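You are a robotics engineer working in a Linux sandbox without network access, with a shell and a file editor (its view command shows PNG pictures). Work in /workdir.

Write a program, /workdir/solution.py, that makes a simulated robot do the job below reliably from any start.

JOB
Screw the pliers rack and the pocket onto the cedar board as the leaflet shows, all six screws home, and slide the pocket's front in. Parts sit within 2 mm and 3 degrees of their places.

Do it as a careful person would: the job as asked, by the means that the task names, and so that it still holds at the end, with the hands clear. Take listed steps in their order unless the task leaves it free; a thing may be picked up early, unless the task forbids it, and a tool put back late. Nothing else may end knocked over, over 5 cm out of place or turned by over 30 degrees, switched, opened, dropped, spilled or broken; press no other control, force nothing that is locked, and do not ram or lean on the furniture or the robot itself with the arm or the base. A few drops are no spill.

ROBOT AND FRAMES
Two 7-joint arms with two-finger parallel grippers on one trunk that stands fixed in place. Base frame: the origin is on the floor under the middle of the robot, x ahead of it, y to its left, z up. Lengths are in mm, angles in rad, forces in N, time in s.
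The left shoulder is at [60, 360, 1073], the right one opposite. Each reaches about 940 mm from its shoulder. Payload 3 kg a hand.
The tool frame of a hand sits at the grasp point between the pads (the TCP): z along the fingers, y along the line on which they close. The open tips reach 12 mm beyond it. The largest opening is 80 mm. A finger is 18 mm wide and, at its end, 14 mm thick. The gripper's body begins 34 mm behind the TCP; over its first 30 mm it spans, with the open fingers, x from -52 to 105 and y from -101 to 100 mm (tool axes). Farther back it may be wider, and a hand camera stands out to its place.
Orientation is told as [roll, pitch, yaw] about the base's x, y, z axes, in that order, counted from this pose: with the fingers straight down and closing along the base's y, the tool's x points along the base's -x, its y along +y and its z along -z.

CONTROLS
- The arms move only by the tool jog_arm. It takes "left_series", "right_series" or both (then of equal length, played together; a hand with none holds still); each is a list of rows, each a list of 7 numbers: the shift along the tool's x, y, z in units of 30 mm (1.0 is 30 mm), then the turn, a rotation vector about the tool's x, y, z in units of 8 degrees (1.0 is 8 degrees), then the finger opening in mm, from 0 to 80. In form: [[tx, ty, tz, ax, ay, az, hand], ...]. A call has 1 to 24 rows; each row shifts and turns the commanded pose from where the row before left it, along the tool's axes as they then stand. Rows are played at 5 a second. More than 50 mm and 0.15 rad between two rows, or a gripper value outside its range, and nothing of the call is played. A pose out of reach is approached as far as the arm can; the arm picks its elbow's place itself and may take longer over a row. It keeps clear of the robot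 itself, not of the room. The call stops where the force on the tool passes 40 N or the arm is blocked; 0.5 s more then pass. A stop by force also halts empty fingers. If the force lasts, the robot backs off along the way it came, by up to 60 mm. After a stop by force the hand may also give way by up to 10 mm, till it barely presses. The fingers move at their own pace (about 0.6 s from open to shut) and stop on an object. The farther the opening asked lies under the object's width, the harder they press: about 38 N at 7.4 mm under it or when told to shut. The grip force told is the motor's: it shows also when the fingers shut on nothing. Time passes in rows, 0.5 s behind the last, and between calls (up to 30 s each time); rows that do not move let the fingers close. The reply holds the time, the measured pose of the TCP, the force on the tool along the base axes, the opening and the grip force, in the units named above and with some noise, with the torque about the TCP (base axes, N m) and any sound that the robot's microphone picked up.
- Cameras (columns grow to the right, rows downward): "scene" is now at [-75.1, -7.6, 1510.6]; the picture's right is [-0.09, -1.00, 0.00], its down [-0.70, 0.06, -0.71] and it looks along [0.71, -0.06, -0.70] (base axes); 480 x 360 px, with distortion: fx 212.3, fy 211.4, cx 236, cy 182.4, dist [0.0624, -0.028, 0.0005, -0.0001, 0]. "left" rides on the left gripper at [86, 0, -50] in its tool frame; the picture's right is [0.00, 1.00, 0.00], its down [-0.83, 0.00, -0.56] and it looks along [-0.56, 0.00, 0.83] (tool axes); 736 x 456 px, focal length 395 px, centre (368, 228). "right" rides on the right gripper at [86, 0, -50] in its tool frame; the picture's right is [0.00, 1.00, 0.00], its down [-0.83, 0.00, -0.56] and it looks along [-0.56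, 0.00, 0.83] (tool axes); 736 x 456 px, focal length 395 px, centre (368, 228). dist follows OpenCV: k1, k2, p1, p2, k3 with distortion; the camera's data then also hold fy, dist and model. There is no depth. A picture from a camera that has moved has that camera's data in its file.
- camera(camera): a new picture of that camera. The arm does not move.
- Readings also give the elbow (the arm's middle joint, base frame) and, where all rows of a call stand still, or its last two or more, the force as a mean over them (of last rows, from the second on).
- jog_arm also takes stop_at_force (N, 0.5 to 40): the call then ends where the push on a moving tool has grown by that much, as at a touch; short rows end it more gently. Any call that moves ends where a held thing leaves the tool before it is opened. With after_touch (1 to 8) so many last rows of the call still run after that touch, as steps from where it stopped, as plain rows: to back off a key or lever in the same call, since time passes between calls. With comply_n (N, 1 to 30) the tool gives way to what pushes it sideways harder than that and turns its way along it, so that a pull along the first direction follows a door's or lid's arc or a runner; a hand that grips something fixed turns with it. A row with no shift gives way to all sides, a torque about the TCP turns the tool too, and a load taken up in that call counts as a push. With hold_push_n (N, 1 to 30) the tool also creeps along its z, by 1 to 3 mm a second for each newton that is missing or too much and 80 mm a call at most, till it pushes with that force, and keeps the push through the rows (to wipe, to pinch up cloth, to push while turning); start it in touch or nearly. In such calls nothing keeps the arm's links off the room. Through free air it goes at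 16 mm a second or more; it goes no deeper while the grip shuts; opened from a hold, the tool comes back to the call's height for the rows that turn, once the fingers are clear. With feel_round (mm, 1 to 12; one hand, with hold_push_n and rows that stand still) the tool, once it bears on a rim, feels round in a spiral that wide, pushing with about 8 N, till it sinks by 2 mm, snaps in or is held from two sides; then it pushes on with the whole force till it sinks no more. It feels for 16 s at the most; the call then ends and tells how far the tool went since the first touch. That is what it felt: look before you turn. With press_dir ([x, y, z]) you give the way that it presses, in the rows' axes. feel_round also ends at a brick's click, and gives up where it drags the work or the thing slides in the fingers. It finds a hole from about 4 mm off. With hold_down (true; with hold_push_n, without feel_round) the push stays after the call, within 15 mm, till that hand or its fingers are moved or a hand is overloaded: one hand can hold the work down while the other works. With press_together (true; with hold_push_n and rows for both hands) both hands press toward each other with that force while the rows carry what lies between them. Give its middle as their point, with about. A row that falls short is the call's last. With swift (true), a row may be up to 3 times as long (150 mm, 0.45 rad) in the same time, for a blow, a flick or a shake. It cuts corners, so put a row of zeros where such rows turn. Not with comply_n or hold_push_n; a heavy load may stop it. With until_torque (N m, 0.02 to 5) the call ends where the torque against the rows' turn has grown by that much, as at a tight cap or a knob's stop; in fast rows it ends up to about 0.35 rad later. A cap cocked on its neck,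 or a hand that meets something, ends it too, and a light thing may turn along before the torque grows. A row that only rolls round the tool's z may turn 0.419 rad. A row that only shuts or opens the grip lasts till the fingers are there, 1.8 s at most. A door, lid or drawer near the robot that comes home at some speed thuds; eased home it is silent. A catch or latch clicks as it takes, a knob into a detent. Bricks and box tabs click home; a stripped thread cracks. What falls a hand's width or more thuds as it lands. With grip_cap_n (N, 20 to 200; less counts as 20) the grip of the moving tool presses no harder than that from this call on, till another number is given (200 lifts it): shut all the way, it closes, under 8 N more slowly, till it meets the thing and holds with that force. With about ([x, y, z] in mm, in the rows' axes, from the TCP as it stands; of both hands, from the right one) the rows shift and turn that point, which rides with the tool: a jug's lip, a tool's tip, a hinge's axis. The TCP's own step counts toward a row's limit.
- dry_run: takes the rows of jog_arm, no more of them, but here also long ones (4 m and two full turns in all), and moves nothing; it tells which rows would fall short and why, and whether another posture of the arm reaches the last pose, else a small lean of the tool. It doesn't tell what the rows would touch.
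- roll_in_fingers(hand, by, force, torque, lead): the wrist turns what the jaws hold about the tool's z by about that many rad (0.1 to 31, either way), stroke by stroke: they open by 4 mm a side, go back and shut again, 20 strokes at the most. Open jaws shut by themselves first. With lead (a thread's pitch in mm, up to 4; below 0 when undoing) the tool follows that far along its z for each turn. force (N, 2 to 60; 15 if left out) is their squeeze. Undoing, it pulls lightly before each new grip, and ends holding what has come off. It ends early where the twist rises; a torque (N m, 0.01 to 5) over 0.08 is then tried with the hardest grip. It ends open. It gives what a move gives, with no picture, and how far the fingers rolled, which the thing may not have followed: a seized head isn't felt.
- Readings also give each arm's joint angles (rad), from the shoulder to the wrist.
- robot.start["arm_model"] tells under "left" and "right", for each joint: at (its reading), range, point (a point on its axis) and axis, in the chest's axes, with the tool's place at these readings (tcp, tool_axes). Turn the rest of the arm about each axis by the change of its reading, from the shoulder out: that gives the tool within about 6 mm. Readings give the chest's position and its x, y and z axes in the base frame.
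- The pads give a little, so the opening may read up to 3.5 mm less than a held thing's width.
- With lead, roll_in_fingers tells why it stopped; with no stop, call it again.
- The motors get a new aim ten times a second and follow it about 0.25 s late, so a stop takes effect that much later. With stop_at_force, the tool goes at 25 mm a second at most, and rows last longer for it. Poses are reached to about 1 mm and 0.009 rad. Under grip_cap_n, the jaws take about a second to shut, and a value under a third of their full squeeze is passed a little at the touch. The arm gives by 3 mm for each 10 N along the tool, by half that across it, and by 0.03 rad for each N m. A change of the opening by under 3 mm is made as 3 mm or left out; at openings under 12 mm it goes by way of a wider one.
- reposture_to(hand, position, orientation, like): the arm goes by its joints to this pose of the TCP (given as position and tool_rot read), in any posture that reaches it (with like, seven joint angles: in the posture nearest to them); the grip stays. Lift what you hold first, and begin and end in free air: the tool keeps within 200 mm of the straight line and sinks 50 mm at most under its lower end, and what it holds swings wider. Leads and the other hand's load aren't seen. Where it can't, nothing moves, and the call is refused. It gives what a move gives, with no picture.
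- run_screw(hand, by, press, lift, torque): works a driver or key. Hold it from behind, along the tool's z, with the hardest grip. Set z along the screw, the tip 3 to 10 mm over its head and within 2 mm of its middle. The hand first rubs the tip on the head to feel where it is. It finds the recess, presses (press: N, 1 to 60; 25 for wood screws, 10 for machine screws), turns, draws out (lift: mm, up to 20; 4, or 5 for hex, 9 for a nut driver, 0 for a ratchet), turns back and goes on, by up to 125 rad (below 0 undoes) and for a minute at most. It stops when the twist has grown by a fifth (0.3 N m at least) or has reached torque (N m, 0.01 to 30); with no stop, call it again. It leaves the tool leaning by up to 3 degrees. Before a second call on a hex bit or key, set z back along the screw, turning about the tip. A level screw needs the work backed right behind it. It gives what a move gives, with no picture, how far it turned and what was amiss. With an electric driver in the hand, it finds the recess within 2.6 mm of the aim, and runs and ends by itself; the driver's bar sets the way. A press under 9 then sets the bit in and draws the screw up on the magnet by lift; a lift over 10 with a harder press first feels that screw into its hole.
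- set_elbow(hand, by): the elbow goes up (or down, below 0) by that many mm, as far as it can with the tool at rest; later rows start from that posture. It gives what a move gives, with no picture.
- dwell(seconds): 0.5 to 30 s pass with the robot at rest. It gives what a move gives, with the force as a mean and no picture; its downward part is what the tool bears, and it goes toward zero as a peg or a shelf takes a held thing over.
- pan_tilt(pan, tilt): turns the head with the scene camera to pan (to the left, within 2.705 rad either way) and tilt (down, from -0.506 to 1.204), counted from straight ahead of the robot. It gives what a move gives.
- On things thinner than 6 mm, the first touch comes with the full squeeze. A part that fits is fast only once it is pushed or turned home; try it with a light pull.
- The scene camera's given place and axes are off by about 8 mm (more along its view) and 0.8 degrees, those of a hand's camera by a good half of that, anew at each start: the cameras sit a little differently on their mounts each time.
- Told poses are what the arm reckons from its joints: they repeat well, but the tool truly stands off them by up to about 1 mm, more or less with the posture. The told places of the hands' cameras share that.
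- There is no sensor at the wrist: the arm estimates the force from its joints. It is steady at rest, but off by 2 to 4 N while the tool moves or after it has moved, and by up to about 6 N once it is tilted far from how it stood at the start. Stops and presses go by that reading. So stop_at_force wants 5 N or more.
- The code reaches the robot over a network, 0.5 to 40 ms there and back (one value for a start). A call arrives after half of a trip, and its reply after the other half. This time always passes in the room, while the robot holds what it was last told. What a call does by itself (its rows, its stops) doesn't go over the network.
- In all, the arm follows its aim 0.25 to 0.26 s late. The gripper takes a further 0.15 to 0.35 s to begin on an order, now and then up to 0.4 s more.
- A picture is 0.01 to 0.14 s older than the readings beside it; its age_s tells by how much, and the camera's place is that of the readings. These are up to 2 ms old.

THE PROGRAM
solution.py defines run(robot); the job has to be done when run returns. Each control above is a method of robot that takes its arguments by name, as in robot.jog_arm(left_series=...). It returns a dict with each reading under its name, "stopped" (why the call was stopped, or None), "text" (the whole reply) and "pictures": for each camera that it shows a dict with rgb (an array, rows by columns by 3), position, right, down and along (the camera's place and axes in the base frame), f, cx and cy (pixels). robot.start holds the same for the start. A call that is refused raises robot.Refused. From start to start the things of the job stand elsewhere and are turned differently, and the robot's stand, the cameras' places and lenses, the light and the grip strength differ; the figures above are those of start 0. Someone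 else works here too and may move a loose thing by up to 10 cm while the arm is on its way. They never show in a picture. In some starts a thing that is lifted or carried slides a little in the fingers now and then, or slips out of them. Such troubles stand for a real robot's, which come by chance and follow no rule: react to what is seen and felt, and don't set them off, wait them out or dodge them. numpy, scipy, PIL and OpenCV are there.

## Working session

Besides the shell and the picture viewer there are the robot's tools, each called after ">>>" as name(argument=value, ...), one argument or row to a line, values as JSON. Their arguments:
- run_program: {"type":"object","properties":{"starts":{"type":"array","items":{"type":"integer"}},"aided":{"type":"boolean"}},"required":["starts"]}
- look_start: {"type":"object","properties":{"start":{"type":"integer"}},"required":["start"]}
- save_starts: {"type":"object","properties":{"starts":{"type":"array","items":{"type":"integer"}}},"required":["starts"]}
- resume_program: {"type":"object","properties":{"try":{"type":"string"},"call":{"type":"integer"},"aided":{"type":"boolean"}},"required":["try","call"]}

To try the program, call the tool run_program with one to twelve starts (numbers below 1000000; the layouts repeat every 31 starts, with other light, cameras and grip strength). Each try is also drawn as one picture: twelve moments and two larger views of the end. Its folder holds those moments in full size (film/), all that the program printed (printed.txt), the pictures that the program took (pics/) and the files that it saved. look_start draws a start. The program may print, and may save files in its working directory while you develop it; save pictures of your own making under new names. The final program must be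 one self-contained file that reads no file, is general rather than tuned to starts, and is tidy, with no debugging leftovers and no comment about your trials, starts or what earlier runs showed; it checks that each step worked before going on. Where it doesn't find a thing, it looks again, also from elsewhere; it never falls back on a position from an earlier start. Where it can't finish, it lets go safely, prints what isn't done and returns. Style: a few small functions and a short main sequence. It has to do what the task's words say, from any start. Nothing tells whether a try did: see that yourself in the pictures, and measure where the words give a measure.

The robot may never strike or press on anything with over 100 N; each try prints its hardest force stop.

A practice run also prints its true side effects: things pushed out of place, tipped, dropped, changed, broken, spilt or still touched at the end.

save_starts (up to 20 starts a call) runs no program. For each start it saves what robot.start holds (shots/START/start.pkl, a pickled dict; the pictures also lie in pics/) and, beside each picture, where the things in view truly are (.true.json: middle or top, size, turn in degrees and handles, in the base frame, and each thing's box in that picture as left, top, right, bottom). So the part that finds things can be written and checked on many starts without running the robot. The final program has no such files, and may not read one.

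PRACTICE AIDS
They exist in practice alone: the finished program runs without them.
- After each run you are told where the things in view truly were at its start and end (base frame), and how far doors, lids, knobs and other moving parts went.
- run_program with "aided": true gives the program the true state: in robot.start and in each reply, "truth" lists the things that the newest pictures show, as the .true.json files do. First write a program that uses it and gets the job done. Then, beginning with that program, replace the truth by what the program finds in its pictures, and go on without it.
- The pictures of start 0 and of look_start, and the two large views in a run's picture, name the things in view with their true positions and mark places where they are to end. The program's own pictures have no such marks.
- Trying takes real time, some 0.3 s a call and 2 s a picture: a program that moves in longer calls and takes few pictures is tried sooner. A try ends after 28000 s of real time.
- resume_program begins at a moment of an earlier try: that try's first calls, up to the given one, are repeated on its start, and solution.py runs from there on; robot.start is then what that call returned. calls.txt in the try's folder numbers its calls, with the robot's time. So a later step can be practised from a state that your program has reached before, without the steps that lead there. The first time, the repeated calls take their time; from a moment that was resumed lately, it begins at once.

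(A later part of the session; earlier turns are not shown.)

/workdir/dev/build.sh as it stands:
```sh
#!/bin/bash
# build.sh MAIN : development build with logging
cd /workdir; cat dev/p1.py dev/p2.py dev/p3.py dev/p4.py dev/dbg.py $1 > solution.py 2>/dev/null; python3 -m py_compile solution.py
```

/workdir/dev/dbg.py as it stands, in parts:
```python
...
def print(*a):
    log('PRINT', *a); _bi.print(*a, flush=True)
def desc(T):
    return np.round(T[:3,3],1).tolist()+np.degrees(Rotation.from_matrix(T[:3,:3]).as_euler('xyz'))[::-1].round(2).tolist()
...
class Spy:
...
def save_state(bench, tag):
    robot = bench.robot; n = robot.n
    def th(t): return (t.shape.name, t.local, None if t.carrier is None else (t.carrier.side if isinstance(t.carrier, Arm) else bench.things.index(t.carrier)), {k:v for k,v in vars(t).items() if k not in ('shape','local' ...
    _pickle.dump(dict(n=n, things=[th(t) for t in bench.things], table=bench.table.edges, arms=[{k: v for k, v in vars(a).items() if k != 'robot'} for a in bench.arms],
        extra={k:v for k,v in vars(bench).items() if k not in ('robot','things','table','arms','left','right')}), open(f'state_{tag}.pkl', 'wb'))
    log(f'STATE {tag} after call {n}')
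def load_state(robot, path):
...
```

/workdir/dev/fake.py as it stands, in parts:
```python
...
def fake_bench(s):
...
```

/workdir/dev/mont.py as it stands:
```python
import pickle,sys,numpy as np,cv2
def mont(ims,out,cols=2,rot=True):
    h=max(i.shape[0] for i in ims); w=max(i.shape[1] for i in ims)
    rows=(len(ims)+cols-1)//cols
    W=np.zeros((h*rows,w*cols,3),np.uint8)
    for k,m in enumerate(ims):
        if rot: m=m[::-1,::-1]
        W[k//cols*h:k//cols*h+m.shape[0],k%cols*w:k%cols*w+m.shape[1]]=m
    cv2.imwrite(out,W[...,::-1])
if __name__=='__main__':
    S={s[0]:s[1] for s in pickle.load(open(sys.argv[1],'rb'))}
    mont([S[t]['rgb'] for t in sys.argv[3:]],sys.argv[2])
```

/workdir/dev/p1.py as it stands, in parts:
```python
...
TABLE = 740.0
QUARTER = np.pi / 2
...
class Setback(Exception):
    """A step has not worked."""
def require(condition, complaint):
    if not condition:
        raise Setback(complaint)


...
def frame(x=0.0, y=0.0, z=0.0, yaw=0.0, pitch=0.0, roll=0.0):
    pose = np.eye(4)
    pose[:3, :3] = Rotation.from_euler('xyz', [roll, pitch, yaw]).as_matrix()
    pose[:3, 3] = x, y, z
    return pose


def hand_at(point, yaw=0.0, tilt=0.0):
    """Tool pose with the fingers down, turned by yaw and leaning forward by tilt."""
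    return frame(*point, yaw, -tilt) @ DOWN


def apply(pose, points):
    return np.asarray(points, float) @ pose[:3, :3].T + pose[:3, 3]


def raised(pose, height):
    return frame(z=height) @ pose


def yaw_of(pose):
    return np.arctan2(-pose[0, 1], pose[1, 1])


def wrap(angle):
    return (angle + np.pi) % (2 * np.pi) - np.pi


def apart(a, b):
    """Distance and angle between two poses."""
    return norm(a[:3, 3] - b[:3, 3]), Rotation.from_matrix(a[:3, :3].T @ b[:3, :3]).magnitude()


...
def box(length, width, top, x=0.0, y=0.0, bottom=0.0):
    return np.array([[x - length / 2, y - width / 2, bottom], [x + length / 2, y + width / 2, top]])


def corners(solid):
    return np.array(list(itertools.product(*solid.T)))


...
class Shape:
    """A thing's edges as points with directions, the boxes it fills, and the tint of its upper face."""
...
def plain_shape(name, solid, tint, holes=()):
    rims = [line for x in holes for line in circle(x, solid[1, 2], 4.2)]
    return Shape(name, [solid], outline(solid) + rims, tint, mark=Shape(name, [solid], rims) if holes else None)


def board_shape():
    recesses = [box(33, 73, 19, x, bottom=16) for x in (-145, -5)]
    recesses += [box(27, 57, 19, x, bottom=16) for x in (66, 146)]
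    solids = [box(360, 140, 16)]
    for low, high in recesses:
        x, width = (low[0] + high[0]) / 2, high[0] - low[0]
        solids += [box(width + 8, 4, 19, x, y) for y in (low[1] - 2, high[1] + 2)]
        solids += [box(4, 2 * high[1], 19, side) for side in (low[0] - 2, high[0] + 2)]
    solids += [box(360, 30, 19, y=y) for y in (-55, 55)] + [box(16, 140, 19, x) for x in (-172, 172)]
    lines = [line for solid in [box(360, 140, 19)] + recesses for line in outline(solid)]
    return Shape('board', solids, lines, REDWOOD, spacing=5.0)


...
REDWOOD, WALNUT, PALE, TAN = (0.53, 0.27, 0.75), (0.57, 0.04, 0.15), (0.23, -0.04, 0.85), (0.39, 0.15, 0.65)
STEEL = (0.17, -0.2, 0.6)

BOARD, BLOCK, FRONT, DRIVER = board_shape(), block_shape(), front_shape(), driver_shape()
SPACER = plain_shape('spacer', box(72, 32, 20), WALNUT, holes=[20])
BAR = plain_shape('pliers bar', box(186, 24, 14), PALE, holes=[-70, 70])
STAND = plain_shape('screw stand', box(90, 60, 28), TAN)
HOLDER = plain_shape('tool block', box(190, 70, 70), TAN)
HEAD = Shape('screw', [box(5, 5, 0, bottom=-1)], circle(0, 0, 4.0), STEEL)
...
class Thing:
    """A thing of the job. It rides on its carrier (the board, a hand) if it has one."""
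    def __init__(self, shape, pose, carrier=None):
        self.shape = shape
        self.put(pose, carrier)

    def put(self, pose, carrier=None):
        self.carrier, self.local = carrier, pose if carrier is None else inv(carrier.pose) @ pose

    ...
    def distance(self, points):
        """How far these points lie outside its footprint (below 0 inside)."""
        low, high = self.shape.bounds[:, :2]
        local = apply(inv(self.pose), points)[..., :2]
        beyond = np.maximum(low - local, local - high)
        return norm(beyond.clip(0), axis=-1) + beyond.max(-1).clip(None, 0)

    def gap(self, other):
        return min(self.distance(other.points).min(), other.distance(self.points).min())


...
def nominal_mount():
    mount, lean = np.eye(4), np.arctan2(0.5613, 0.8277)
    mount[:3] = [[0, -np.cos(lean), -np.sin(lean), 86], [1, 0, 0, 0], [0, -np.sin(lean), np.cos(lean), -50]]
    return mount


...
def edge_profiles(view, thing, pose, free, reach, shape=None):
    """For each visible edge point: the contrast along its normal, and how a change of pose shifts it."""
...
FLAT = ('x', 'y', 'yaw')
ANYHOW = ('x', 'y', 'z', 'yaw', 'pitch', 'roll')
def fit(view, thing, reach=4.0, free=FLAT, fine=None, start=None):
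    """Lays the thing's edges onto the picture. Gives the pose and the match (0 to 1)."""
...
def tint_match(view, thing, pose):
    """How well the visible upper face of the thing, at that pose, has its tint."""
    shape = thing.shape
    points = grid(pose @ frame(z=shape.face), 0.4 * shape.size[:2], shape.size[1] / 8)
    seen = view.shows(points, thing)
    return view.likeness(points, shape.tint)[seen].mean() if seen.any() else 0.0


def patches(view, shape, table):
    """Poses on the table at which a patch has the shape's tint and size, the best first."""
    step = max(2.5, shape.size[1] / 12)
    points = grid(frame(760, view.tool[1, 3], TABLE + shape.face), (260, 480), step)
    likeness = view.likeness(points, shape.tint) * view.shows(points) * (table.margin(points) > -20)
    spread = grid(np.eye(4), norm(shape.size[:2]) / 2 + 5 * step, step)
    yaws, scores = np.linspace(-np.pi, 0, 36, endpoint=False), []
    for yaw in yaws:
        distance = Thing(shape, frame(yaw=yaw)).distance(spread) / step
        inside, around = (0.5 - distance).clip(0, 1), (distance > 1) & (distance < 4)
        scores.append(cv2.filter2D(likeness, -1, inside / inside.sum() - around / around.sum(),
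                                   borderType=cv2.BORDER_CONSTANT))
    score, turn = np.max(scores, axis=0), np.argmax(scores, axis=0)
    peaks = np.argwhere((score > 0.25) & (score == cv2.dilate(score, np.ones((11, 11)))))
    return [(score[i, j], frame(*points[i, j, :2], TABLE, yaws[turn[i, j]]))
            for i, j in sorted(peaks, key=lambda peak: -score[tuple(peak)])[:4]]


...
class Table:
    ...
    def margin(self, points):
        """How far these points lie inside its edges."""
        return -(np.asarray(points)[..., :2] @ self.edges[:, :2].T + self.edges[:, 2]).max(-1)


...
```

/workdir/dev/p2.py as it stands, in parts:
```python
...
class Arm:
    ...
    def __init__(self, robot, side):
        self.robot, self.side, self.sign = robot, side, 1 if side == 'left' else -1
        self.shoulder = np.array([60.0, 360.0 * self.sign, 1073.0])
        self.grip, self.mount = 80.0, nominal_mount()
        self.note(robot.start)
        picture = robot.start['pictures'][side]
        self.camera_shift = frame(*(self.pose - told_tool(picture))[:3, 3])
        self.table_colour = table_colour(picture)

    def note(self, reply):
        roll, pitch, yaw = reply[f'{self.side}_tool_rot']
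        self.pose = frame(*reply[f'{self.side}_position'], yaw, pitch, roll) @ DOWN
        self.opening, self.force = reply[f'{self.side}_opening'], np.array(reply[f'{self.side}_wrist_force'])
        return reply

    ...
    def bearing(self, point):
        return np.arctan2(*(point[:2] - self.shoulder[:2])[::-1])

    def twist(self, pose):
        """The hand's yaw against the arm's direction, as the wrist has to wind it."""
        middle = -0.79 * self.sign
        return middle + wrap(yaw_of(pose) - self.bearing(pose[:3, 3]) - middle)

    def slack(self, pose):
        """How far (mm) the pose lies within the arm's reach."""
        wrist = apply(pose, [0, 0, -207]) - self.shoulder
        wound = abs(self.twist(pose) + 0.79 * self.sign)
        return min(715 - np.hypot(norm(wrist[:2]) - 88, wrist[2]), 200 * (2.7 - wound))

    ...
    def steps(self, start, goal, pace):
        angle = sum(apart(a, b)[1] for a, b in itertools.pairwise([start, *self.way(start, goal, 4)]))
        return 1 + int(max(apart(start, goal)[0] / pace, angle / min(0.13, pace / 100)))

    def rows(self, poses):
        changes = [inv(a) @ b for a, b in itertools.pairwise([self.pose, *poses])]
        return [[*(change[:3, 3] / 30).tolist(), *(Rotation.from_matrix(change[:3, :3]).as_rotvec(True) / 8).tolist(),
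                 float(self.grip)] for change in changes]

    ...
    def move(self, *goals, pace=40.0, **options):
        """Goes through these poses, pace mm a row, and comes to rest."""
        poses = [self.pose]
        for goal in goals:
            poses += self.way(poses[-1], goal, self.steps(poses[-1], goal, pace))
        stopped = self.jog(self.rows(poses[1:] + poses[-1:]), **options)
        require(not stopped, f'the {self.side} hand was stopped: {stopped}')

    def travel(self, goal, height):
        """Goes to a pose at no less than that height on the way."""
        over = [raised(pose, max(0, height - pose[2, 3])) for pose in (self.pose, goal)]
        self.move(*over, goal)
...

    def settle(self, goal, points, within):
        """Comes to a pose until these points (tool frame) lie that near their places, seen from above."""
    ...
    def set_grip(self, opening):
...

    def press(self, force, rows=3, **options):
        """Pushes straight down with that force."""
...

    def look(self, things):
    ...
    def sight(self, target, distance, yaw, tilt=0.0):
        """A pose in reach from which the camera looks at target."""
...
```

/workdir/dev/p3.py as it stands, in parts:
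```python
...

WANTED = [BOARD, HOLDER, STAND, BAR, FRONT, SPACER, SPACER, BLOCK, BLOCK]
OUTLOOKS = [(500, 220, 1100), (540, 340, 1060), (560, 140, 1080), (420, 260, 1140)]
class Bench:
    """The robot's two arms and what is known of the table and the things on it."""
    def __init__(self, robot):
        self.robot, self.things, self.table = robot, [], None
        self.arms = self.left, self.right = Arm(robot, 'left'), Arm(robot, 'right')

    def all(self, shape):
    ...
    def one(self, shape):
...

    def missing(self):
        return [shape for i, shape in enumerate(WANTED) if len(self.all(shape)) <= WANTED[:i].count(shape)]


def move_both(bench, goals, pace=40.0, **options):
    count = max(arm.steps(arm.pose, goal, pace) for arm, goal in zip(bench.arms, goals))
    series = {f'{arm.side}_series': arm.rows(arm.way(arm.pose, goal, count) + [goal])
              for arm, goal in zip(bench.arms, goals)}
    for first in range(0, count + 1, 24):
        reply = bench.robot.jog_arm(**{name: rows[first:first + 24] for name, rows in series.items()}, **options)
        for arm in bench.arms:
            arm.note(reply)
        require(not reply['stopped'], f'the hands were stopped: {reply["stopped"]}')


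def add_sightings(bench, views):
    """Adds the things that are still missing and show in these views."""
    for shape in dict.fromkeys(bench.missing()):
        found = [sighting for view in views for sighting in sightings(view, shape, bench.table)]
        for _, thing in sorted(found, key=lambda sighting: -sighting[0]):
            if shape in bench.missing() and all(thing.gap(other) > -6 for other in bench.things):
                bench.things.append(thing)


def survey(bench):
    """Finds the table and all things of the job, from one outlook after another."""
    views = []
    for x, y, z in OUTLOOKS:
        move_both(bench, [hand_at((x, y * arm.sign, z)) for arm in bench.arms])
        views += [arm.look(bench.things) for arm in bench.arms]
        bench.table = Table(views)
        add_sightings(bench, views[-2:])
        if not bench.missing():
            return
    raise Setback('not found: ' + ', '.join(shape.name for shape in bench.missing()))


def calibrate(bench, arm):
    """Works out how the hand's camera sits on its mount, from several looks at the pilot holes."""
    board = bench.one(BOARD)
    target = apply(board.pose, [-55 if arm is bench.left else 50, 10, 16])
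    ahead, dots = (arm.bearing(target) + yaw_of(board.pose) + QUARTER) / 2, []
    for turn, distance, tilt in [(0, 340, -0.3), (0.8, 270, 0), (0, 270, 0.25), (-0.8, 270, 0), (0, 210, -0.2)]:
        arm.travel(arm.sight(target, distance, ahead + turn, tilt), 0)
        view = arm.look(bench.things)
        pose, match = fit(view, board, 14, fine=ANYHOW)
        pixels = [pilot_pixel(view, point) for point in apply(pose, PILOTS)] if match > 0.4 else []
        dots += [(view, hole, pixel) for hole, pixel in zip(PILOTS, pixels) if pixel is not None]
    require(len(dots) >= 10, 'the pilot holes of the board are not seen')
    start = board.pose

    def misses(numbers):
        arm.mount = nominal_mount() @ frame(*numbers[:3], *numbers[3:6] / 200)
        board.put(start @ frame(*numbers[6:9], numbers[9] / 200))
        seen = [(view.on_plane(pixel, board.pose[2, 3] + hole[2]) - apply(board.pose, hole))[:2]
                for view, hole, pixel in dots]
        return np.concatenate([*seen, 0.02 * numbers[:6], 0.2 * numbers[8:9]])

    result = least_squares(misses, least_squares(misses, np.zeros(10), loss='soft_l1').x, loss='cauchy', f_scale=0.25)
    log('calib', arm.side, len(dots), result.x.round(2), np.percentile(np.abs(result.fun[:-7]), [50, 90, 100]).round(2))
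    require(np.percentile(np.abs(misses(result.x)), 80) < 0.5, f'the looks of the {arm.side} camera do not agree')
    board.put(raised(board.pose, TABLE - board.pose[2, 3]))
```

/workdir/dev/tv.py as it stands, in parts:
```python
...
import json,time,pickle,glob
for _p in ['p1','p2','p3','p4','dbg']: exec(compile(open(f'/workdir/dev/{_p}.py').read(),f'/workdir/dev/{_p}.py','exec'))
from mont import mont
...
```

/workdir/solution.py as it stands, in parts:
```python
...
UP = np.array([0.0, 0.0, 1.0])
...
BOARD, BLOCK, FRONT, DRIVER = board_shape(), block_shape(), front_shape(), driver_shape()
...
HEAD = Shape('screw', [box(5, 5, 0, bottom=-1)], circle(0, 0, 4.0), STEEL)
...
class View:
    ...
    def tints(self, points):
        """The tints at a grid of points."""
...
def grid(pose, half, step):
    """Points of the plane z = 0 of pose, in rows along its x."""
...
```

```bash
cd /workdir; python3 - <<'E'
s=open('dev/p1.py').read()
s=s.replace("HOLDER = plain_shape('tool block', box(190, 70, 70), TAN)","HOLDER = plain_shape('tool block', box(190, 70, 70), TAN, holes=[-42, 42])")
s=s.replace("STEEL = (0.17, -0.2, 0.6)","STEEL, ORANGE = (0.17, -0.2, 0.6), (1.0, 0.9, 0.2)")
s=s.replace("return Shape('board', solids, lines, REDWOOD, spacing=5.0)","return Shape('board', solids, lines, REDWOOD, spacing=4.0)")
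s=s.replace('''def patches(view, shape, table):''','''def confirm(view, thing, reach=6.0):
    """Corrects the thing's pose by the view; False if the view does not show it there."""
    pose, match = fit(view, thing, reach)
    tint = tint_match(view, thing, pose)
    log('confirm', thing.shape.name, desc(pose)[:4], np.round([*apart(pose, thing.pose), match, tint], 2))
    if match < 0.45 or tint < 0.25:
        return False
    thing.put(pose, thing.carrier)
    return True


def mark_contrast(view, thing, pose):
    """How clearly the part's hole or groove shows where that pose would have it."""
    try:
        contrast = edge_profiles(view, thing, pose, FLAT, 0, thing.shape.mark)[0]
    except Setback:
        return 0.0
    middle = contrast.shape[1] // 2
    return contrast[:, middle - 3:middle + 4].max(1).mean()


def patches(view, shape, table):''')
open('dev/p1.py','w').write(s)
s=open('dev/p2.py').read()
s=s.replace("""        self.grip, self.mount = 80.0, nominal_mount()
""","""        self.rest = hand_at((560, 450 * self.sign, 1080))
        self.grip, self.mount = 80.0, nominal_mount()
""")
open('dev/p2.py','w').write(s)
s=open('dev/p3.py').read()
s=s.replace('''        self.robot, self.things, self.table = robot, [], None
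''','''        self.robot, self.things, self.lost, self.table = robot, [], [], None
''')
s=s.replace('''    def missing(self):''','''    def loose(self):
        return [thing for thing in self.things if thing.shape in PARTS and thing.carrier is None]

    def held(self, arm):
        return next((thing for thing in self.things if thing.carrier is arm), None)

    def use(self, arm):
        """Gets the other arm out of this one's way."""
        other = self.left if arm is self.right else self.right
        if apart(other.pose, other.rest)[0] > 10:
            other.travel(other.rest, other.height if other.height > TABLE + 260 else TABLE + 130)
        return arm

    def missing(self):''')
s=s.replace("WANTED = [BOARD, HOLDER, STAND, BAR, FRONT, SPACER, SPACER, BLOCK, BLOCK]","PARTS = [BAR, FRONT, SPACER, SPACER, BLOCK, BLOCK]\nWANTED = [BOARD, HOLDER, STAND, *PARTS]")
s=s.replace('''    board = bench.one(BOARD)
    target = apply(board.pose, [-55''','''    board = bench.one(BOARD)
    bench.use(arm)
    target = apply(board.pose, [-55''')
s+='''

def inspect(bench, part):
    """Looks at a spacer or block from both sides to tell which way round it lies."""
    arm, views = bench.use(bench.left), []
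    along = wrap(2 * (yaw_of(part.pose) - arm.bearing(part.middle))) / 2 + arm.bearing(part.middle)
    for turn in (-0.7, 0.7) if part.shape is BLOCK else (0,):
        arm.travel(arm.sight(part.middle, 190, along + turn, 0.15 if turn else -0.2), TABLE + 90)
        views.append(arm.look(bench.things))
        require(confirm(views[-1], part, 12), f'a {part.shape.name} is not where it was seen')
    poses = [part.pose, part.pose @ frame(yaw=np.pi)]
    marks = [max(mark_contrast(view, part, pose) for view in views) for pose in poses]
    log('marks', part.shape.name, np.round(marks, 3))
    require(max(marks) > 1.5 * min(marks), f'it is not clear which way round a {part.shape.name} lies')
    part.put(poses[np.argmax(marks)])
    part.known = True
'''
open('dev/p3.py','w').write(s)
s=open('dev/p1.py').read()
s=s.replace("        self.shape = shape\n        self.put(pose, carrier)","        self.shape, self.known = shape, shape not in (SPACER, BLOCK)\n        self.put(pose, carrier)")
open('dev/p1.py','w').write(s)
E
cat > dev/p4.py <<'E'


# ---------------------------------------------------------------- handling the parts

CARRY = TABLE + 95


def grips(shape, tilt):
    """Ways to hold a part: the tool's pose in the part's frame, and the width between the pads."""
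    near = frame(-20 if tilt else 0, 0, 4 * tilt) @ hand_at((0, 0, 0), 0, tilt)
    if shape is FRONT:
        return [(frame(28, 0, 19.5, yaw) @ near, 10) for yaw in (QUARTER, -QUARTER)] + \
               [(hand_at((28, 0, 18), yaw, tilt), 65) for yaw in (0, np.pi)]
    return [(frame(0, 0, min(18, shape.size[2] + 1), yaw) @ near, shape.size[1]) for yaw in (0, np.pi)]


def finger_room(bench, part, hand, width):
    """The free room beside the part where the fingers of that hand pose go."""
    pads = apply(hand, [(x, side * width / 2, 6) for x in (-10, 0, 10) for side in (-1, 1)])
    higher = [thing for thing in bench.things if thing is not part and thing.points[:, 2].max() > hand[2, 3] - 13.5]
    return min(thing.distance(pads).min() for thing in higher)


def choose_grip(bench, part, goals=None):
    """The handiest upright grip for taking the part to one of the goals; with none, a leaning one will do."""
    arm, options = bench.left, []
    for tilt in [0] if goals else np.arange(0, 0.56, 0.05):
        for (grip, width), goal in itertools.product(grips(part.shape, tilt), goals or [part.pose]):
            hands = [part.pose @ grip, goal @ grip]
            room = finger_room(bench, part, hands[0], width)
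            if min(map(arm.slack, hands)) > 0 and room > 19:
                cost = 5 * tilt + sum(abs(arm.twist(hand)) for hand in hands) + (room < 24) + (width > 60)
                options.append((cost, grip, width, goal))
    return min(options, key=lambda option: option[0])[1:] if options else None


def check_hold(bench, arm, view):
    """Measures how the part lies in the fingers."""
    part = bench.held(arm)
    require(arm.opening > part.width - 4, f'the {part.shape.name} has slipped out of the fingers')
    pose, match = fit(view, part, 5, ('x', 'z', 'pitch') if part.width > 10 else ('y', 'z', 'roll'), ANYHOW)
    log('hold', part.shape.name, desc(inv(part.pose) @ pose), round(match, 2))
    require(match > 0.4, f'the {part.shape.name} is not seen in the fingers')
    part.put(pose, arm)


def pick(bench, arm, part, grip, width):
    """Takes a part after a last look at it, and lifts it."""
    arm.grip = min(80.0, width + 2 * np.clip(finger_room(bench, part, part.pose @ grip, width) - 18, 3.5, 12))
    arm.travel(raised(part.pose @ grip, 45), CARRY)
    require(confirm(arm.look(bench.things), part, 8), f'the {part.shape.name} is not where it was seen')
    hand = part.pose @ grip
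    arm.settle(raised(hand, 25), [(20, 0, 0), (-20, 0, 0)], 0.8)
    arm.move(raised(hand, 6), pace=8)
    arm.move(hand, pace=2, stop_at_force=15)
    arm.set_grip(0)
    require(abs(arm.opening - width + 0.5) < 3, f'the fingers have not closed on the {part.shape.name}')
    part.put(arm.pose @ inv(grip), arm)
    part.width = width
    arm.move(raised(hand, 40), pace=10)
    require(arm.opening > width - 4, f'the {part.shape.name} has slipped out of the fingers')


def let_go(bench, arm, carrier=None):
    """Opens the fingers a little and lifts the hand off its part."""
    part = bench.held(arm)
    part.put(part.pose, carrier)
    arm.set_grip(min(80.0, part.width + 9))
    arm.move(raised(arm.pose, 50), pace=15)


def lower(bench, arm, goal):
    """Sets the held part down at goal with a light push; gives how far above it the part has stayed."""
    part = bench.held(arm)
    hand = goal @ inv(part.local)
    arm.move(raised(hand, 0.5), pace=2)
    arm.press(7)
    return arm.height - hand[2, 3]


def free_spot(bench, part, grip, lane):
    """The nearest pose on the table where the part lies clear of everything and is easy to take again."""
    arm, others = bench.left, [thing for thing in bench.things if thing is not part] + list(lane)
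    spots = [frame(x, y, TABLE, yaw - yaw_of(grip)) for x in range(560, 840, 20) for y in range(100, 640, 20)
             for yaw in ((0, -0.8, -QUARTER) if part.shape is BAR else (0,))]
    for room in (36, 26):
        for spot in sorted(spots, key=lambda spot: apart(spot, part.pose)[0]):
            parked = Thing(part.shape, spot)
            if (arm.slack(hand_at(parked.middle)) > 40 and bench.table.margin(parked.points).min() > room - 12
                    and all(parked.gap(other) > room for other in others)):
                return spot
    raise Setback(f'there is no free spot for the {part.shape.name}')


def park(bench, part, lane=()):
    """Moves a part to a free spot that is well within reach and off the board's lane."""
    arm, choice = bench.use(bench.left), choose_grip(bench, part)
    require(choice, f'the {part.shape.name} cannot be reached')
    spot = free_spot(bench, part, choice[0], lane)
    log('park', part.shape.name, desc(part.pose), desc(spot))
    pick(bench, arm, part, *choice[:2])
    arm.travel(raised(spot @ choice[0], 40), CARRY)
    check_hold(bench, arm, arm.look(bench.things))
    arm.move(raised(spot @ inv(part.local), 6), pace=10)
    require(abs(lower(bench, arm, spot)) < 4, f'the {part.shape.name} has not come down on the table')
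    let_go(bench, arm)
    part.put(spot)


def offset(part, place):
    """How far the part's corners lie from that pose: sideways, and up or down."""
    points = corners(part.shape.bounds)
    gaps = apply(part.pose, points) - apply(place, points)
    return norm(gaps[:, :2], axis=1).max(), np.abs(gaps[:, 2]).max()


def fetch(bench, shape, goal):
    """Takes the handiest loose part of that shape. Gives it, and the turn by which it may differ from goal."""
    parts = [part for part in bench.loose() if part.shape is shape]
    for part in parts:
        if not part.known:
            inspect(bench, part)
    goals = [goal, goal @ frame(yaw=np.pi)] if shape is BAR else [goal]
    part = min(parts, key=lambda part: round(abs(wrap(yaw_of(part.pose) - yaw_of(goal))) / np.pi) * 1000
               + norm(part.middle - goal[:3, 3]))
    if not choose_grip(bench, part, goals):
        park(bench, part)
    choice = choose_grip(bench, part, goals)
    require(choice, f'the {shape.name} cannot be taken to its place')
    pick(bench, bench.use(bench.left), part, *choice[:2])
    return part, inv(goal) @ choice[2]


def mount(bench, shape, place):
    """Sets a part on its place, which is told in the board's frame."""
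    arm, board = bench.left, bench.one(BOARD)
    part, turn = fetch(bench, shape, board.pose @ place)
    place = place @ turn
    arm.travel(frame(-10, 30, 40) @ board.pose @ place @ inv(part.local), CARRY + 15)
    view = arm.look(bench.things)
    check_hold(bench, arm, view)
    require(confirm(view, board), 'the board is not where it was seen')
    goal = board.pose @ place
    arm.settle(raised(goal @ inv(part.local), 6), apply(part.local, corners(shape.bounds)[::2]), 0.3)
    proud = lower(bench, arm, goal)
    log('proud', round(proud, 2), offset(part, goal))
    if proud > 1.5 and shape in (SPACER, BLOCK):
        arm.press(10, feel_round=2.5)
        log('felt', offset(part, goal))
    let_go(bench, arm)
    view = arm.look(bench.things)
    part.put(goal, board)
    require(confirm(view, board), 'the board is not where it was seen')
    pose, match = fit(view, part, 4, fine=ANYHOW)
    part.put(pose)
    aside, above = offset(part, board.pose @ place)
    log('mounted', shape.name, desc(inv(board.pose @ place) @ pose), np.round([aside, above, match], 2))
    require(match > 0.45 and aside < 1.6 and above < 1.6, f'the {shape.name} does not sit in its place')
    part.put(board.pose @ place, board)


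# ---------------------------------------------------------------- bringing the board within reach

DRIVER_TILT, DRIVER_GRIP, TIP_CARRY = 0.3, 196.0, TABLE + 103


def board_slack(bench, pose):
    """How well both hands reach all their work on a board at that pose."""
    block = hand_at(apply(pose, (146, 0, 34)), yaw_of(pose) + QUARTER)
    screw = apply(pose, (-145, 20, TIP_CARRY + DRIVER_GRIP - TABLE))
    entry = hand_at(apply(pose, (106, 100, 45)), yaw_of(pose) + np.pi)
    right = bench.right
    return min(bench.left.slack(block), right.slack(hand_at(screw, right.bearing(screw), DRIVER_TILT)), right.slack(entry))


def lane_of(start, goal, bend):
    """The board on its way to goal; bend makes it go more sideways first."""
    turn, shift = wrap(yaw_of(goal) - yaw_of(start)), goal[:3, 3] - start[:3, 3]
    shares = np.linspace(0, 1, 11)
    return [Thing(BOARD, frame(*start[:3, 3] + shift * [t - bend * t * (1 - t), t + bend * t * (1 - t), 0],
                               yaw_of(start) + t * turn)) for t in shares]


def in_the_way(thing, lane, room):
    gaps = [thing.gap(board) for board in lane]
    return gaps[-1] < room or min(gaps) < min(room, gaps[0] - 2)


def plan_lane(bench):
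    """The board's way to where both hands reach it, past the stand and the tool block."""
    start, fixed = bench.one(BOARD).pose, bench.all(STAND) + bench.all(HOLDER)
    goals = [frame(x, y, TABLE, np.radians(yaw)) for x in range(640, 720, 10) for y in range(-10, 90, 10)
             for yaw in range(-102, -77, 4)]
    rated = [(min(board_slack(bench, goal), 18) - 0.03 * apart(start, goal)[0] - 5 * apart(start, goal)[1], goal)
             for goal in goals if board_slack(bench, goal) > 2
             and bench.table.margin(apply(goal, corners(BOARD.bounds))).min() > 0]
    for (_, goal), bend in itertools.product(sorted(rated, key=lambda rating: -rating[0]), (0, 0.5, 1)):
        lane = lane_of(start, goal, bend)
        if not any(in_the_way(thing, lane, 16) for thing in fixed):
            return lane
    raise Setback('there is no room for the board within reach of both hands')


def drag(bench, lane):
    """Draws the board along the lane with a fingertip of each hand pressed on it."""
    for tilt in np.arange(0, 0.5, 0.05):
        touches = [hand_at((x, -54, 31), QUARTER, tilt) for x in (-150, 112)]
        if all(arm.slack(raised(lane[0].pose @ touch, 20)) > 4 for arm, touch in zip(bench.arms, touches)):
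            break
    for arm in bench.arms:
        arm.grip = 0.0
    for height, pace in [(150, 40), (20, 25), (2, 5)]:
        move_both(bench, [[raised(lane[0].pose @ touch, height)] for touch in touches], pace)
    move_both(bench, [[arm.pose] * 3 for arm in bench.arms], hold_push_n=10)
    board, pressed = bench.one(BOARD), [inv(lane[0].pose) @ arm.pose for arm in bench.arms]
    move_both(bench, [[step.pose @ touch for step in lane[1:]] for touch in pressed], 15, hold_push_n=10)
    board.put(lane[-1].pose)
    move_both(bench, [[raised(arm.pose, 120)] for arm in bench.arms])


def see_board(bench):
    arm, board = bench.use(bench.left), bench.one(BOARD)
    arm.travel(arm.sight(board.middle, 330, yaw_of(board.pose) + QUARTER), CARRY + 40)
    require(confirm(arm.look(bench.things), board, 16), 'the board is not where it was seen')


def bring_board(bench):
    """Clears a lane and draws the board to where both hands reach all of it."""
    board = bench.one(BOARD)
    if board_slack(bench, board.pose) > 1:
        return
    lane = plan_lane(bench)
    log('lane', desc(lane[0].pose), desc(lane[-1].pose), board_slack(bench, lane[-1].pose))
    for part in sorted(bench.loose(), key=lambda part: part.middle[0]):
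        if in_the_way(part, lane, 26):
            park(bench, part, lane)
    see_board(bench)
    require(apart(board.pose, lane[0].pose)[0] < 8, 'the board has been moved')
    drag(bench, lane)
    see_board(bench)
    require(board_slack(bench, board.pose) > 1, 'the board has not come within reach')
E
python3 - <<'E'
s=open('/workdir/dev/p3.py').read()
a=s.index('def move_both'); b=s.index('def add_sightings')
s=s[:a]+'''def move_both(bench, ways, pace=40.0, **options):
    """Takes both hands through their poses in step."""
    poses = [[arm.pose] for arm in bench.arms]
    for goals in zip(*ways):
        count = max(arm.steps(way[-1], goal, pace) for arm, way, goal in zip(bench.arms, poses, goals))
        for arm, way, goal in zip(bench.arms, poses, goals):
            way += arm.way(way[-1], goal, count)
    series = {f'{arm.side}_series': arm.rows(way[1:] + way[-1:]) for arm, way in zip(bench.arms, poses)}
    for first in range(0, len(poses[0]), 24):
        reply = bench.robot.jog_arm(**{name: rows[first:first + 24] for name, rows in series.items()}, **options)
        for arm in bench.arms:
            arm.note(reply)
        require(not reply['stopped'], f'the hands were stopped: {reply["stopped"]}')


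'''+s[b:]
s=s.replace("move_both(bench, [hand_at((x, y * arm.sign, z)) for arm in bench.arms])","move_both(bench, [[hand_at((x, y * arm.sign, z))] for arm in bench.arms])")
open('/workdir/dev/p3.py','w').write(s)
E
cat > dev/t_plan.py <<'E'
from fake import *
def log(*a): pass
for s in range(31):
    b=fake_bench(s); t0=time.time()
    try: lane=plan_lane(b)
    except Setback as e: print(s,e); continue
    o=[]
    for p in sorted(b.loose(),key=lambda p:p.middle[0]):
        if in_the_way(p,lane,26):
            c=choose_grip(b,p)
            try: sp=free_spot(b,p,c[0],lane); p.put(sp); o.append((p.shape.name[-6:],desc(sp)[:2],round(desc(sp)[3])))
            except Exception as e: o.append((p.shape.name,'FAIL',str(e)))
    print(s,desc(lane[-1].pose)[:4],round(board_slack(b,lane[-1].pose)),o,round(time.time()-t0,1))
E
cd dev; python3 t_plan.py
```

```text
0 [640.0, 20.0, 740.0, -78.0] 19 [('rs bar', [660.0, 340.0], 0), ('spacer', [660.0, 420.0], 0), ('spacer', [600.0, 260.0], 0), (' block', [780.0, 220.0], -180)] 0.6
1 [650.0, 40.0, 740.0, -78.0] 21 [('rs bar', [660.0, 400.0], 0), ('spacer', [620.0, 480.0], 0)] 0.5
2 [670.0, 40.0, 740.0, -86.0] 19 [('rs bar', [700.0, 560.0], 0)] 0.4
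3 [670.0, 0.0, 740.0, -98.0] 21 [('rs bar', [800.0, 340.0], -46), ('spacer', [800.0, 480.0], 0), ('spacer', [640.0, 240.0], 0), (' block', [660.0, 420.0], 0)] 0.8
4 [650.0, -10.0, 740.0, -94.0] 21 [('rs bar', [680.0, 280.0], -46), ('spacer', [740.0, 360.0], 0), ('spacer', [600.0, 240.0], 0), (' block', [800.0, 440.0], 0)] 0.6
5 [670.0, 10.0, 740.0, -94.0] 19 [('spacer', [660.0, 340.0], 0), ('rs bar', [760.0, 420.0], 0), (' block', [780.0, 240.0], -180)] 0.8
6 [660.0, 40.0, 740.0, -82.0] 20 [('spacer', [640.0, 280.0], 0), ('rs bar', [800.0, 460.0], -46), ('spacer', [640.0, 360.0], 0), (' block', [760.0, 280.0], 0)] 0.5
7 [670.0, -10.0, 740.0, -102.0] 23 [('spacer', [660.0, 260.0], 0), ('rs bar', [740.0, 320.0], -46), ('spacer', [720.0, 460.0], 0)] 0.4
8 [670.0, 40.0, 740.0, -86.0] 19 [('rs bar', [780.0, 540.0], 0)] 0.4
9 [670.0, 30.0, 740.0, -90.0] 18 [('spacer', [660.0, 300.0], 0), ('rs bar', [780.0, 460.0], 0), ('spacer', [700.0, 380.0], 0), (' block', [760.0, 260.0], 0)] 0.7
10 [670.0, 10.0, 740.0, -94.0] 19 [('spacer', [800.0, 380.0], 0), ('rs bar', [720.0, 460.0], -180)] 0.4
11 [670.0, 30.0, 740.0, -90.0] 18 [('rs bar', [740.0, 400.0], -90), ('spacer', [640.0, 280.0], 0), ('grooved block', 'FAIL', 'there is no free spot for the grooved block')] 0.6
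12 [670.0, 40.0, 740.0, -86.0] 19 [('rs bar', [600.0, 360.0], -90), ('spacer', [760.0, 280.0], 0), ('spacer', [700.0, 480.0], 0), (' block', [800.0, 460.0], 0)] 0.8
13 [660.0, 10.0, 740.0, -90.0] 18 [('rs bar', [640.0, 300.0], 0), ('spacer', [660.0, 380.0], 0), ('spacer', [800.0, 360.0], 0), (' block', [760.0, 440.0], -180), (' block', [740.0, 240.0], 0)] 1.1
14 [670.0, -10.0, 740.0, -102.0] 23 [('rs bar', [560.0, 140.0], -90), ('spacer', [600.0, 380.0], 0)] 0.3
15 [670.0, -10.0, 740.0, -102.0] 23 [('spacer', [600.0, 240.0], 0), ('spacer', [620.0, 320.0], 0), ('rs bar', [680.0, 460.0], 0), (' block', [780.0, 540.0], 0)] 0.7
16 [660.0, 40.0, 740.0, -82.0] 20 [('rs bar', [600.0, 360.0], -90), ('spacer', [700.0, 360.0], 0), ('spacer', [700.0, 280.0], 0), (' block', [800.0, 240.0], 0)] 0.4
17 [670.0, -10.0, 740.0, -102.0] 23 [('rs bar', [620.0, 400.0], -90), ('spacer', [720.0, 480.0], 0)] 0.5
18 [640.0, 50.0, 740.0, -94.0] 21 [('spacer', [760.0, 280.0], 0), ('rs bar', [700.0, 440.0], -46)] 0.6
19 [670.0, 0.0, 740.0, -98.0] 21 [('spacer', [740.0, 300.0], 0), ('rs bar', [660.0, 380.0], 0)] 0.4
20 [660.0, 20.0, 740.0, -98.0] 20 [('spacer', [600.0, 400.0], 0), ('rs bar', [700.0, 460.0], -46)] 0.5
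21 [660.0, 30.0, 740.0, -94.0] 19 [('rs bar', [580.0, 360.0], -90), ('spacer', [680.0, 420.0], 0)] 0.5
22 [660.0, 10.0, 740.0, -90.0] 18 [('rs bar', [660.0, 340.0], 0), ('spacer', [700.0, 420.0], 0)] 0.4
23 [660.0, 10.0, 740.0, -90.0] 18 [('spacer', [600.0, 260.0], 0), ('rs bar', [640.0, 380.0], -46), (' block', [800.0, 460.0], 0)] 0.5
24 [670.0, 40.0, 740.0, -86.0] 19 [('rs bar', [700.0, 440.0], -90), ('spacer', [600.0, 380.0], 0), (' block', [780.0, 500.0], 0)] 0.6
25 [640.0, 0.0, 740.0, -86.0] 20 [('spacer', [600.0, 340.0], 0), ('rs bar', [800.0, 240.0], -46), (' front', [720.0, 400.0], 90), (' block', [680.0, 240.0], -180), ('spacer', [580.0, 240.0], 0)] 0.8
26 [660.0, 10.0, 740.0, -102.0] 20 [('rs bar', [680.0, 460.0], 0)] 0.3
27 [670.0, 10.0, 740.0, -94.0] 19 [('rs bar', [680.0, 320.0], -46), ('spacer', [720.0, 460.0], 0)] 0.4
28 there is no room for the board within reach of both hands
29 [670.0, 10.0, 740.0, -94.0] 19 [('spacer', [680.0, 300.0], 0), ('rs bar', [800.0, 440.0], 0), ('spacer', [720.0, 240.0], 0), (' block', [700.0, 360.0], 0)] 0.7
30 [670.0, 0.0, 740.0, -98.0] 21 [('spacer', [660.0, 240.0], 0), ('rs bar', [800.0, 420.0], 0), ('spacer', [760.0, 220.0], 0), ('grooved block', 'FAIL', 'there is no free spot for the grooved block')] 0.9
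```

```bash
cd /workdir; cat > dev/p5.py <<'E'


# ---------------------------------------------------------------- the driver and the screws

SCREW_TIP, BIT_DEPTH = 28.0, 4.0
IN_HOLDER = frame(-42, 0, 6, QUARTER)


def with_tip(bench, point, yaw=None):
    """The right hand's pose that has the driver upright with its tip at that point."""
    arm = bench.right
    return frame(*point, arm.bearing(point) if yaw is None else yaw) @ inv(bench.held(arm).local)


def tip_height(bench):
    return bench.held(bench.right).pose[2, 3]


def carry_tip(bench, point, yaw=None):
    bench.right.travel(with_tip(bench, point, yaw), TIP_CARRY + DRIVER_GRIP)


def lift_tip(bench, height=TIP_CARRY):
    bench.right.move(raised(bench.right.pose, height - tip_height(bench)), pace=12)


def check_driver(bench, view):
    """Measures how the driver lies in the fingers."""
    arm, driver = bench.right, bench.held(bench.right)
    require(arm.opening > 38, 'the driver has slipped out of the fingers')
    pose, match = fit(view, driver, 5, ('x', 'z', 'pitch'), ('x', 'y', 'z', 'pitch', 'roll'))
    log('driver', desc(inv(driver.pose) @ pose), round(match, 2), 'tip in tool', (inv(arm.pose) @ pose)[:3, 3].round(2))
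    require(match > 0.5, 'the driver is not seen in the fingers')
    driver.put(pose, arm)


def look_past_driver(bench, target, side, height=TIP_CARRY):
    """A view that has target beside the held driver, to its right (side 1) or left (-1)."""
    arm = bench.use(bench.right)
    pose = with_tip(bench, (*target[:2], height))
    camera = pose @ arm.mount
    ray = camera[:3, :3] @ (-0.42 * side, -0.33, 1)
    seen = camera[:3, 3] + ray * (target[2] - camera[2, 3]) / ray[2]
    arm.travel(frame(*(target - seen)) @ pose, TIP_CARRY + DRIVER_GRIP)
    view = arm.look(bench.things)
    check_driver(bench, view)
    return view


def aim_tip(bench, point, yaw=None):
    """Brings the tip to a point just over its work."""
    pose, tip = with_tip(bench, point, yaw), bench.held(bench.right).local[:3, 3]
    bench.right.travel(raised(pose, 6), TIP_CARRY + DRIVER_GRIP)
    bench.right.settle(pose, [tip], 0.4)


def porch(holder):
    """A point for the tip in front of the driver's hole, from where the way in is free."""
    return apply(holder.pose @ IN_HOLDER, (-120, 0, TIP_CARRY - TABLE - 6))


def take_driver(bench):
    arm, holder = bench.use(bench.right), bench.one(HOLDER)
    arm.grip = 80.0
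    ahead = holder.pose @ frame(yaw=0 if holder.pose[1, 0] < 0 else np.pi)
    arm.travel(arm.sight(apply(ahead, (0, 0, 70)), 390, yaw_of(ahead) + QUARTER), TABLE + 280)
    view = arm.look(bench.things)
    holder.put(ahead)
    require(confirm(view, holder, 12), 'the tool block is not where it was seen')
    driver = Thing(DRIVER, holder.pose @ IN_HOLDER)
    face = grid(driver.pose @ frame(-21, 0, 150, pitch=QUARTER), 12, 4)
    log('driver tint', view.tints(face).mean((0, 1)))
    for tilt in np.arange(DRIVER_TILT, 0.66, 0.03):
        grip = hand_at((0, 0, DRIVER_GRIP), 0, tilt)
        if arm.slack(raised(driver.pose @ grip, 80)) > 2:
            break
    arm.travel(raised(driver.pose @ grip, 55), TABLE + 270)
    pose, match = fit(arm.look(bench.things), driver, 6)
    log('driver in holder', tilt, desc(inv(driver.pose) @ pose), match)
    require(match > 0.5, 'the driver is not seen in the tool block')
    arm.settle(raised(pose @ grip, 8), [(0, 0, 0)], 0.6)
    arm.move(pose @ grip, pace=3)
    arm.set_grip(0)
    require(abs(arm.opening - 42) < 3, 'the fingers have not closed on the driver')
    bench.things.append(Thing(DRIVER, arm.pose @ inv(grip), arm))
    lift_tip(bench, TABLE + 84)
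    check_driver(bench, arm.look(bench.things))
    arm.move(with_tip(bench, porch(holder), yaw_of(pose)))


def return_driver(bench):
    arm, holder, driver = bench.use(bench.right), bench.one(HOLDER), bench.held(bench.right)
    view = look_past_driver(bench, apply(holder.pose, (-42, 0, 70)), 1, TIP_CARRY + 20)
    require(confirm(view, holder, 8), 'the tool block is not where it was seen')
    home = holder.pose @ IN_HOLDER
    carry_tip(bench, porch(holder), yaw_of(home))
    over = with_tip(bench, home[:3, 3] + 68 * UP, yaw_of(home))
    arm.move(raised(over, 10))
    arm.settle(over, [driver.local[:3, 3]], 0.4)
    arm.move(raised(over, -14), pace=2, stop_at_force=10)
    arm.move(raised(over, -65), pace=5, stop_at_force=15)
    arm.press(6)
    log('returned', tip_height(bench) - home[2, 3])
    require(tip_height(bench) < home[2, 3] + 5, 'the driver has not gone into its hole')
    arm.set_grip(80)
    bench.things.remove(driver)
    arm.move(raised(arm.pose, 60), pace=15)
    arm.travel(arm.rest, TABLE + 270)


def heads_in(view, stand):
    """The screw heads that the view shows in the stand."""
    heads = []
    for x, y in itertools.product((-30, 0, 30), (-15, 15)):
        head = Thing(HEAD, stand.pose @ frame(x, y, 37))
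        pose, match = fit(view, head, 2.5, ('x', 'y'))
        log('  head', x, y, desc(inv(head.pose) @ pose)[:2], round(match, 2), view.tints(grid(pose, 2.5, 1)).mean((0, 1)).round(2))
        if match > 0.5 and tint_match(view, head, pose) > 0.2:
            heads.append(pose[:3, 3])
    return heads


def take_screw(bench):
    """Draws a screw from the stand on the driver's magnetic bit."""
    arm, stand = bench.right, bench.one(STAND)
    view = look_past_driver(bench, stand.middle, 1)
    require(confirm(view, stand, 10), 'the screw stand is not where it was seen')
    heads = heads_in(view, stand)
    require(heads, 'no screw is left in the stand')
    head = min(heads, key=lambda point: point[0] - point[1])
    aim_tip(bench, head + 3 * UP)
    for _ in range(3):
        arm.press(12)
        log('   picking', tip_height(bench) - head[2])
    lift_tip(bench)
    view = look_past_driver(bench, stand.middle, 1)
    require(confirm(view, stand, 10), 'the screw stand is not where it was seen')
    require(len(heads_in(view, stand)) < len(heads), 'the screw has not come with the bit')
    bench.loaded = True


def drive_screw(bench, place, hole):
    """Screws down the part at that place on the board through its hole at that x."""
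    arm, board = bench.use(bench.right), bench.one(BOARD)
    part = min((thing for thing in bench.things if thing.carrier is board), key=lambda t: apart(t.local, place)[0])
    if not bench.held(arm):
        take_driver(bench)
    if not bench.loaded:
        take_screw(bench)
    top = place @ frame(hole, 0, part.shape.size[2])
    view = look_past_driver(bench, (board.pose @ top)[:3, 3], -1)
    require(confirm(view, board), 'the board is not where it was seen')
    require(confirm(view, part, 3), f'the {part.shape.name} is not on its place')
    mouth = (board.pose @ top)[:3, 3]
    aim_tip(bench, mouth + (SCREW_TIP + 3) * UP)
    for _ in range(12):
        before = tip_height(bench)
        arm.press(25, 5)
        log('   driving', np.round(bench.held(arm).pose[:3, 3] - mouth, 1))
        if before - tip_height(bench) < 0.3:
            break
    depth = mouth[2] - tip_height(bench)
    lift_tip(bench)
    bench.loaded = False
    view = look_past_driver(bench, mouth, -1)
    confirm(view, board)
    confirm(view, part, 3)
    head = Thing(HEAD, board.pose @ top)
    pose, match = fit(view, head, 2, ('x', 'y'))
    log('screwed', depth, desc(inv(head.pose) @ pose)[:2], match, view.tints(grid(pose, 2.5, 1)).mean((0, 1)).round(2))
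    require(depth > BIT_DEPTH - 2.5, 'the screw is not home')


# ---------------------------------------------------------------- the pocket's front

FRONT_REST, FRONT_HOME = frame(106, -10, 36, QUARTER), frame(106, 5, 26, QUARTER)


def slide_front(bench):
    """The right hand takes the front off the blocks and slides it into their grooves from behind."""
    arm, board, front = bench.use(bench.right), bench.one(BOARD), bench.one(FRONT)
    pick(bench, arm, front, *grips(FRONT, 0)[0])
    arm.move(raised(board.pose @ FRONT_HOME @ frame(62) @ inv(front.local), 30))
    view = arm.look(bench.things)
    check_hold(bench, arm, view)
    require(confirm(view, board), 'the board is not where it was seen')
    edge = apply(front.local, corners(FRONT.solids[0])[::2])
    arm.settle(board.pose @ FRONT_HOME @ frame(60) @ inv(front.local), edge, 0.3)
    for gap in (50, 25, 0):
        arm.move(board.pose @ FRONT_HOME @ frame(gap) @ inv(front.local), pace=3, stop_at_force=12)
        view = arm.look(bench.things)
        confirm(view, board, 10)
        log('front', gap, desc(inv(board.pose @ FRONT_HOME) @ front.pose), arm.force)
    let_go(bench, arm, board)
    view = arm.look(bench.things)
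    confirm(view, board)
    log('front in', desc(inv(board.pose @ FRONT_HOME) @ fit(view, front, 4, fine=ANYHOW)[0]))


# ---------------------------------------------------------------- the job

def leaflet():
    """The leaflet's steps in their order: what is done, the function and its arguments."""
    steps = []
    for name, shape, place, holes in [
            ('left spacer', SPACER, frame(-145, 0, 16, QUARTER), [20]),
            ('right spacer', SPACER, frame(-5, 0, 16, QUARTER), [20]),
            ('bar', BAR, frame(-75, -20, 36), [-70, 70]),
            ('left block', BLOCK, frame(66, 0, 16, QUARTER), [0]),
            ('right block', BLOCK, frame(146, 0, 16, -QUARTER), [0])]:
        steps.append((f'placing the {name}', mount, (shape, place)))
        steps += [(f'a screw of the {name}', drive_screw, (place, hole)) for hole in holes]
    return steps + [('putting the driver back', return_driver, ()),
                    ('fetching the front', mount, (FRONT, FRONT_REST)),
                    ('sliding the front in', slide_front, ())]
E
sed -i 's/dev\/p4.py dev\/dbg.py/dev\/p4.py dev\/p5.py dev\/dbg.py/' dev/build.sh; sed -i "s/'p4','dbg'/'p4','p5','dbg'/" dev/tv.py
sed -i 's/self.robot, self.things, self.lost, self.table = robot, \[\], \[\], None/self.robot, self.things, self.lost, self.table, self.loaded = robot, [], [], None, False/' dev/p3.py
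cat > dev/m2.py <<'E'


def prepare(bench):
    survey(bench)
    for arm in bench.arms[::-1]:
        calibrate(bench, arm)


def run(robot):
    import traceback
    steps = [('prepare', prepare, ()), ('bring', bring_board, ())] + leaflet()
    first = RESUME[1] if RESUME else 0
    bench = load_state(robot, f'/workdir/runs/{RESUME[0]}/state_{first}.pkl') if RESUME else Bench(Spy(robot))
    try:
        for i in range(first, min(LAST + 1, len(steps))):
            name, step, args = steps[i]
            if i: save_state(bench, i)
            log('=== STEP', i, name)
            step(bench, *args)
        save_state(bench, i + 1)
    except Exception as e:
        print('FAILED', i, name, traceback.format_exc()[-600:])
E
cat > dev/go.sh <<'E'
#!/bin/bash
# go.sh LAST [RUN STEP]
cd /workdir; dev/build.sh dev/m2.py
if [ -n "$2" ]; then R=$(basename runs/$2_*); echo "RESUME=('$R',$3)" >> solution.py; grep "STATE $3 " runs/$R/trace.txt; else echo "RESUME=None" >> solution.py; fi
echo "LAST=$1" >> solution.py
E
chmod +x dev/go.sh; dev/go.sh 3
```

```text
(no output)
```

>>> run_program(
  starts=[26],
)

```text
start 26: the program ran to its end; ended at 157 s after 105 calls; force stops 0; side effects: hb tools power is still touched; picture: runs/016_start26/film.png
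truly, at the start (base frame, mm): cedar board middle [785.0, 77.0, 749.0], turned -102.0 degrees; walnut spacer middle [588.0, 258.0, 750.0], turned -148.0 degrees; walnut spacer middle [630.0, 381.0, 750.0], turned -155.0 degrees; pliers bar middle [590.0, 88.0, 747.0], turned -95.0 degrees; grooved cherry block middle [731.0, 343.0, 750.0], turned 163.0 degrees; grooved cherry block middle [828.0, 340.0, 750.0], turned -25.0 degrees; pocket front middle [915.0, 355.0, 750.0], turned 7.0 degrees; wood screw middle [673.0, -222.0, 761.0], turned -129.0 degrees; wood screw middle [654.0, -245.0, 761.0], turned -129.0 degrees; wood screw middle [636.0, -269.0, 761.0], turned -129.0 degrees; wood screw middle [697.0, -241.0, 761.0], turned -129.0 degrees; wood screw middle [678.0, -264.0, 761.0], turned -129.0 degrees; wood screw middle [659.0, -287.0, 761.0], turned -129.0 degrees; screw stand middle [666.0, -254.0, 754.0], turned -129.0 degrees; cross screwdriver middle [801.0, -349.0, 841.0], turned -123.0 degrees; electric cross screwdriver middle [846.0, -279.0, 899.0], turned -123.0 degrees
truly, at the end (base frame, mm): cedar board middle [668.0, 15.0, 749.0], turned -101.0 degrees; walnut spacer middle [697.0, 157.0, 766.0], turned 169.0 degrees; walnut spacer middle [630.0, 381.0, 750.0], turned -155.0 degrees; pliers bar middle [660.0, 460.0, 747.0], turned 0.0 degrees; grooved cherry block middle [731.0, 343.0, 750.0], turned 163.0 degrees; grooved cherry block middle [828.0, 340.0, 750.0], turned -25.0 degrees; pocket front middle [915.0, 355.0, 750.0], turned 7.0 degrees; wood screw middle [536.0, -125.0, 831.0], turned -34.0 degrees; wood screw middle [653.0, -246.0, 761.0], turned -128.0 degrees; wood screw middle [635.0, -270.0, 761.0], turned -128.0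 degrees; wood screw middle [695.0, -240.0, 761.0], turned -128.0 degrees; wood screw middle [677.0, -264.0, 761.0], turned -128.0 degrees; wood screw middle [658.0, -288.0, 761.0], turned -128.0 degrees; electric cross screwdriver middle [537.0, -125.0, 998.0], turned -80.0 degrees; way bar (green end pushed in: it drives in; red: o middle [532.0, -126.0, 947.0], slid to 5.0 (shut -5.0, open 5.0); electric cross screwdriver shaft middle [536.0, -125.0, 894.0], turned to -678.8 degrees (shut 0.0, open 360.0)
truly, parts that move: way bar (green end pushed in: it drives in; red: o slides from -5 (shut) to 5 (open) mm: 5 at the start, 5 to 5 on the way, 5 at the end; electric cross screwdriver shaft turns from 0 (shut) to 360 (open) degrees: 0 at the start, -678.8 to 0 on the way, -678.8 at the end
FAILED 3 a screw of the left spacer Traceback (most recent call last):
  File "solution.py", line 1175, in run
    step(bench, *args)
    ~~~~^^^^^^^^^^^^^^
  File "solution.py", line 1045, in drive_screw
    take_screw(bench)
    ~~~~~~~~~~^^^^^^^
  File "solution.py", line 1034, in take_screw
    require(len(heads_in(view, stand)) < len(heads), 'the screw has not come with the bit')
    ~~~~~~~^^^^^^^^^^^^^^^^^^^^^^^^^^^^^^^^^^^^^^^^^^^^^^^^^^^^^^^^^^^^^^^^^^^^^^^^^^^^^^^^
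  File "solution.py", line 27, in require
    raise Setback(complaint)
<run_path>.Setback: the screw has not come with the bit
```

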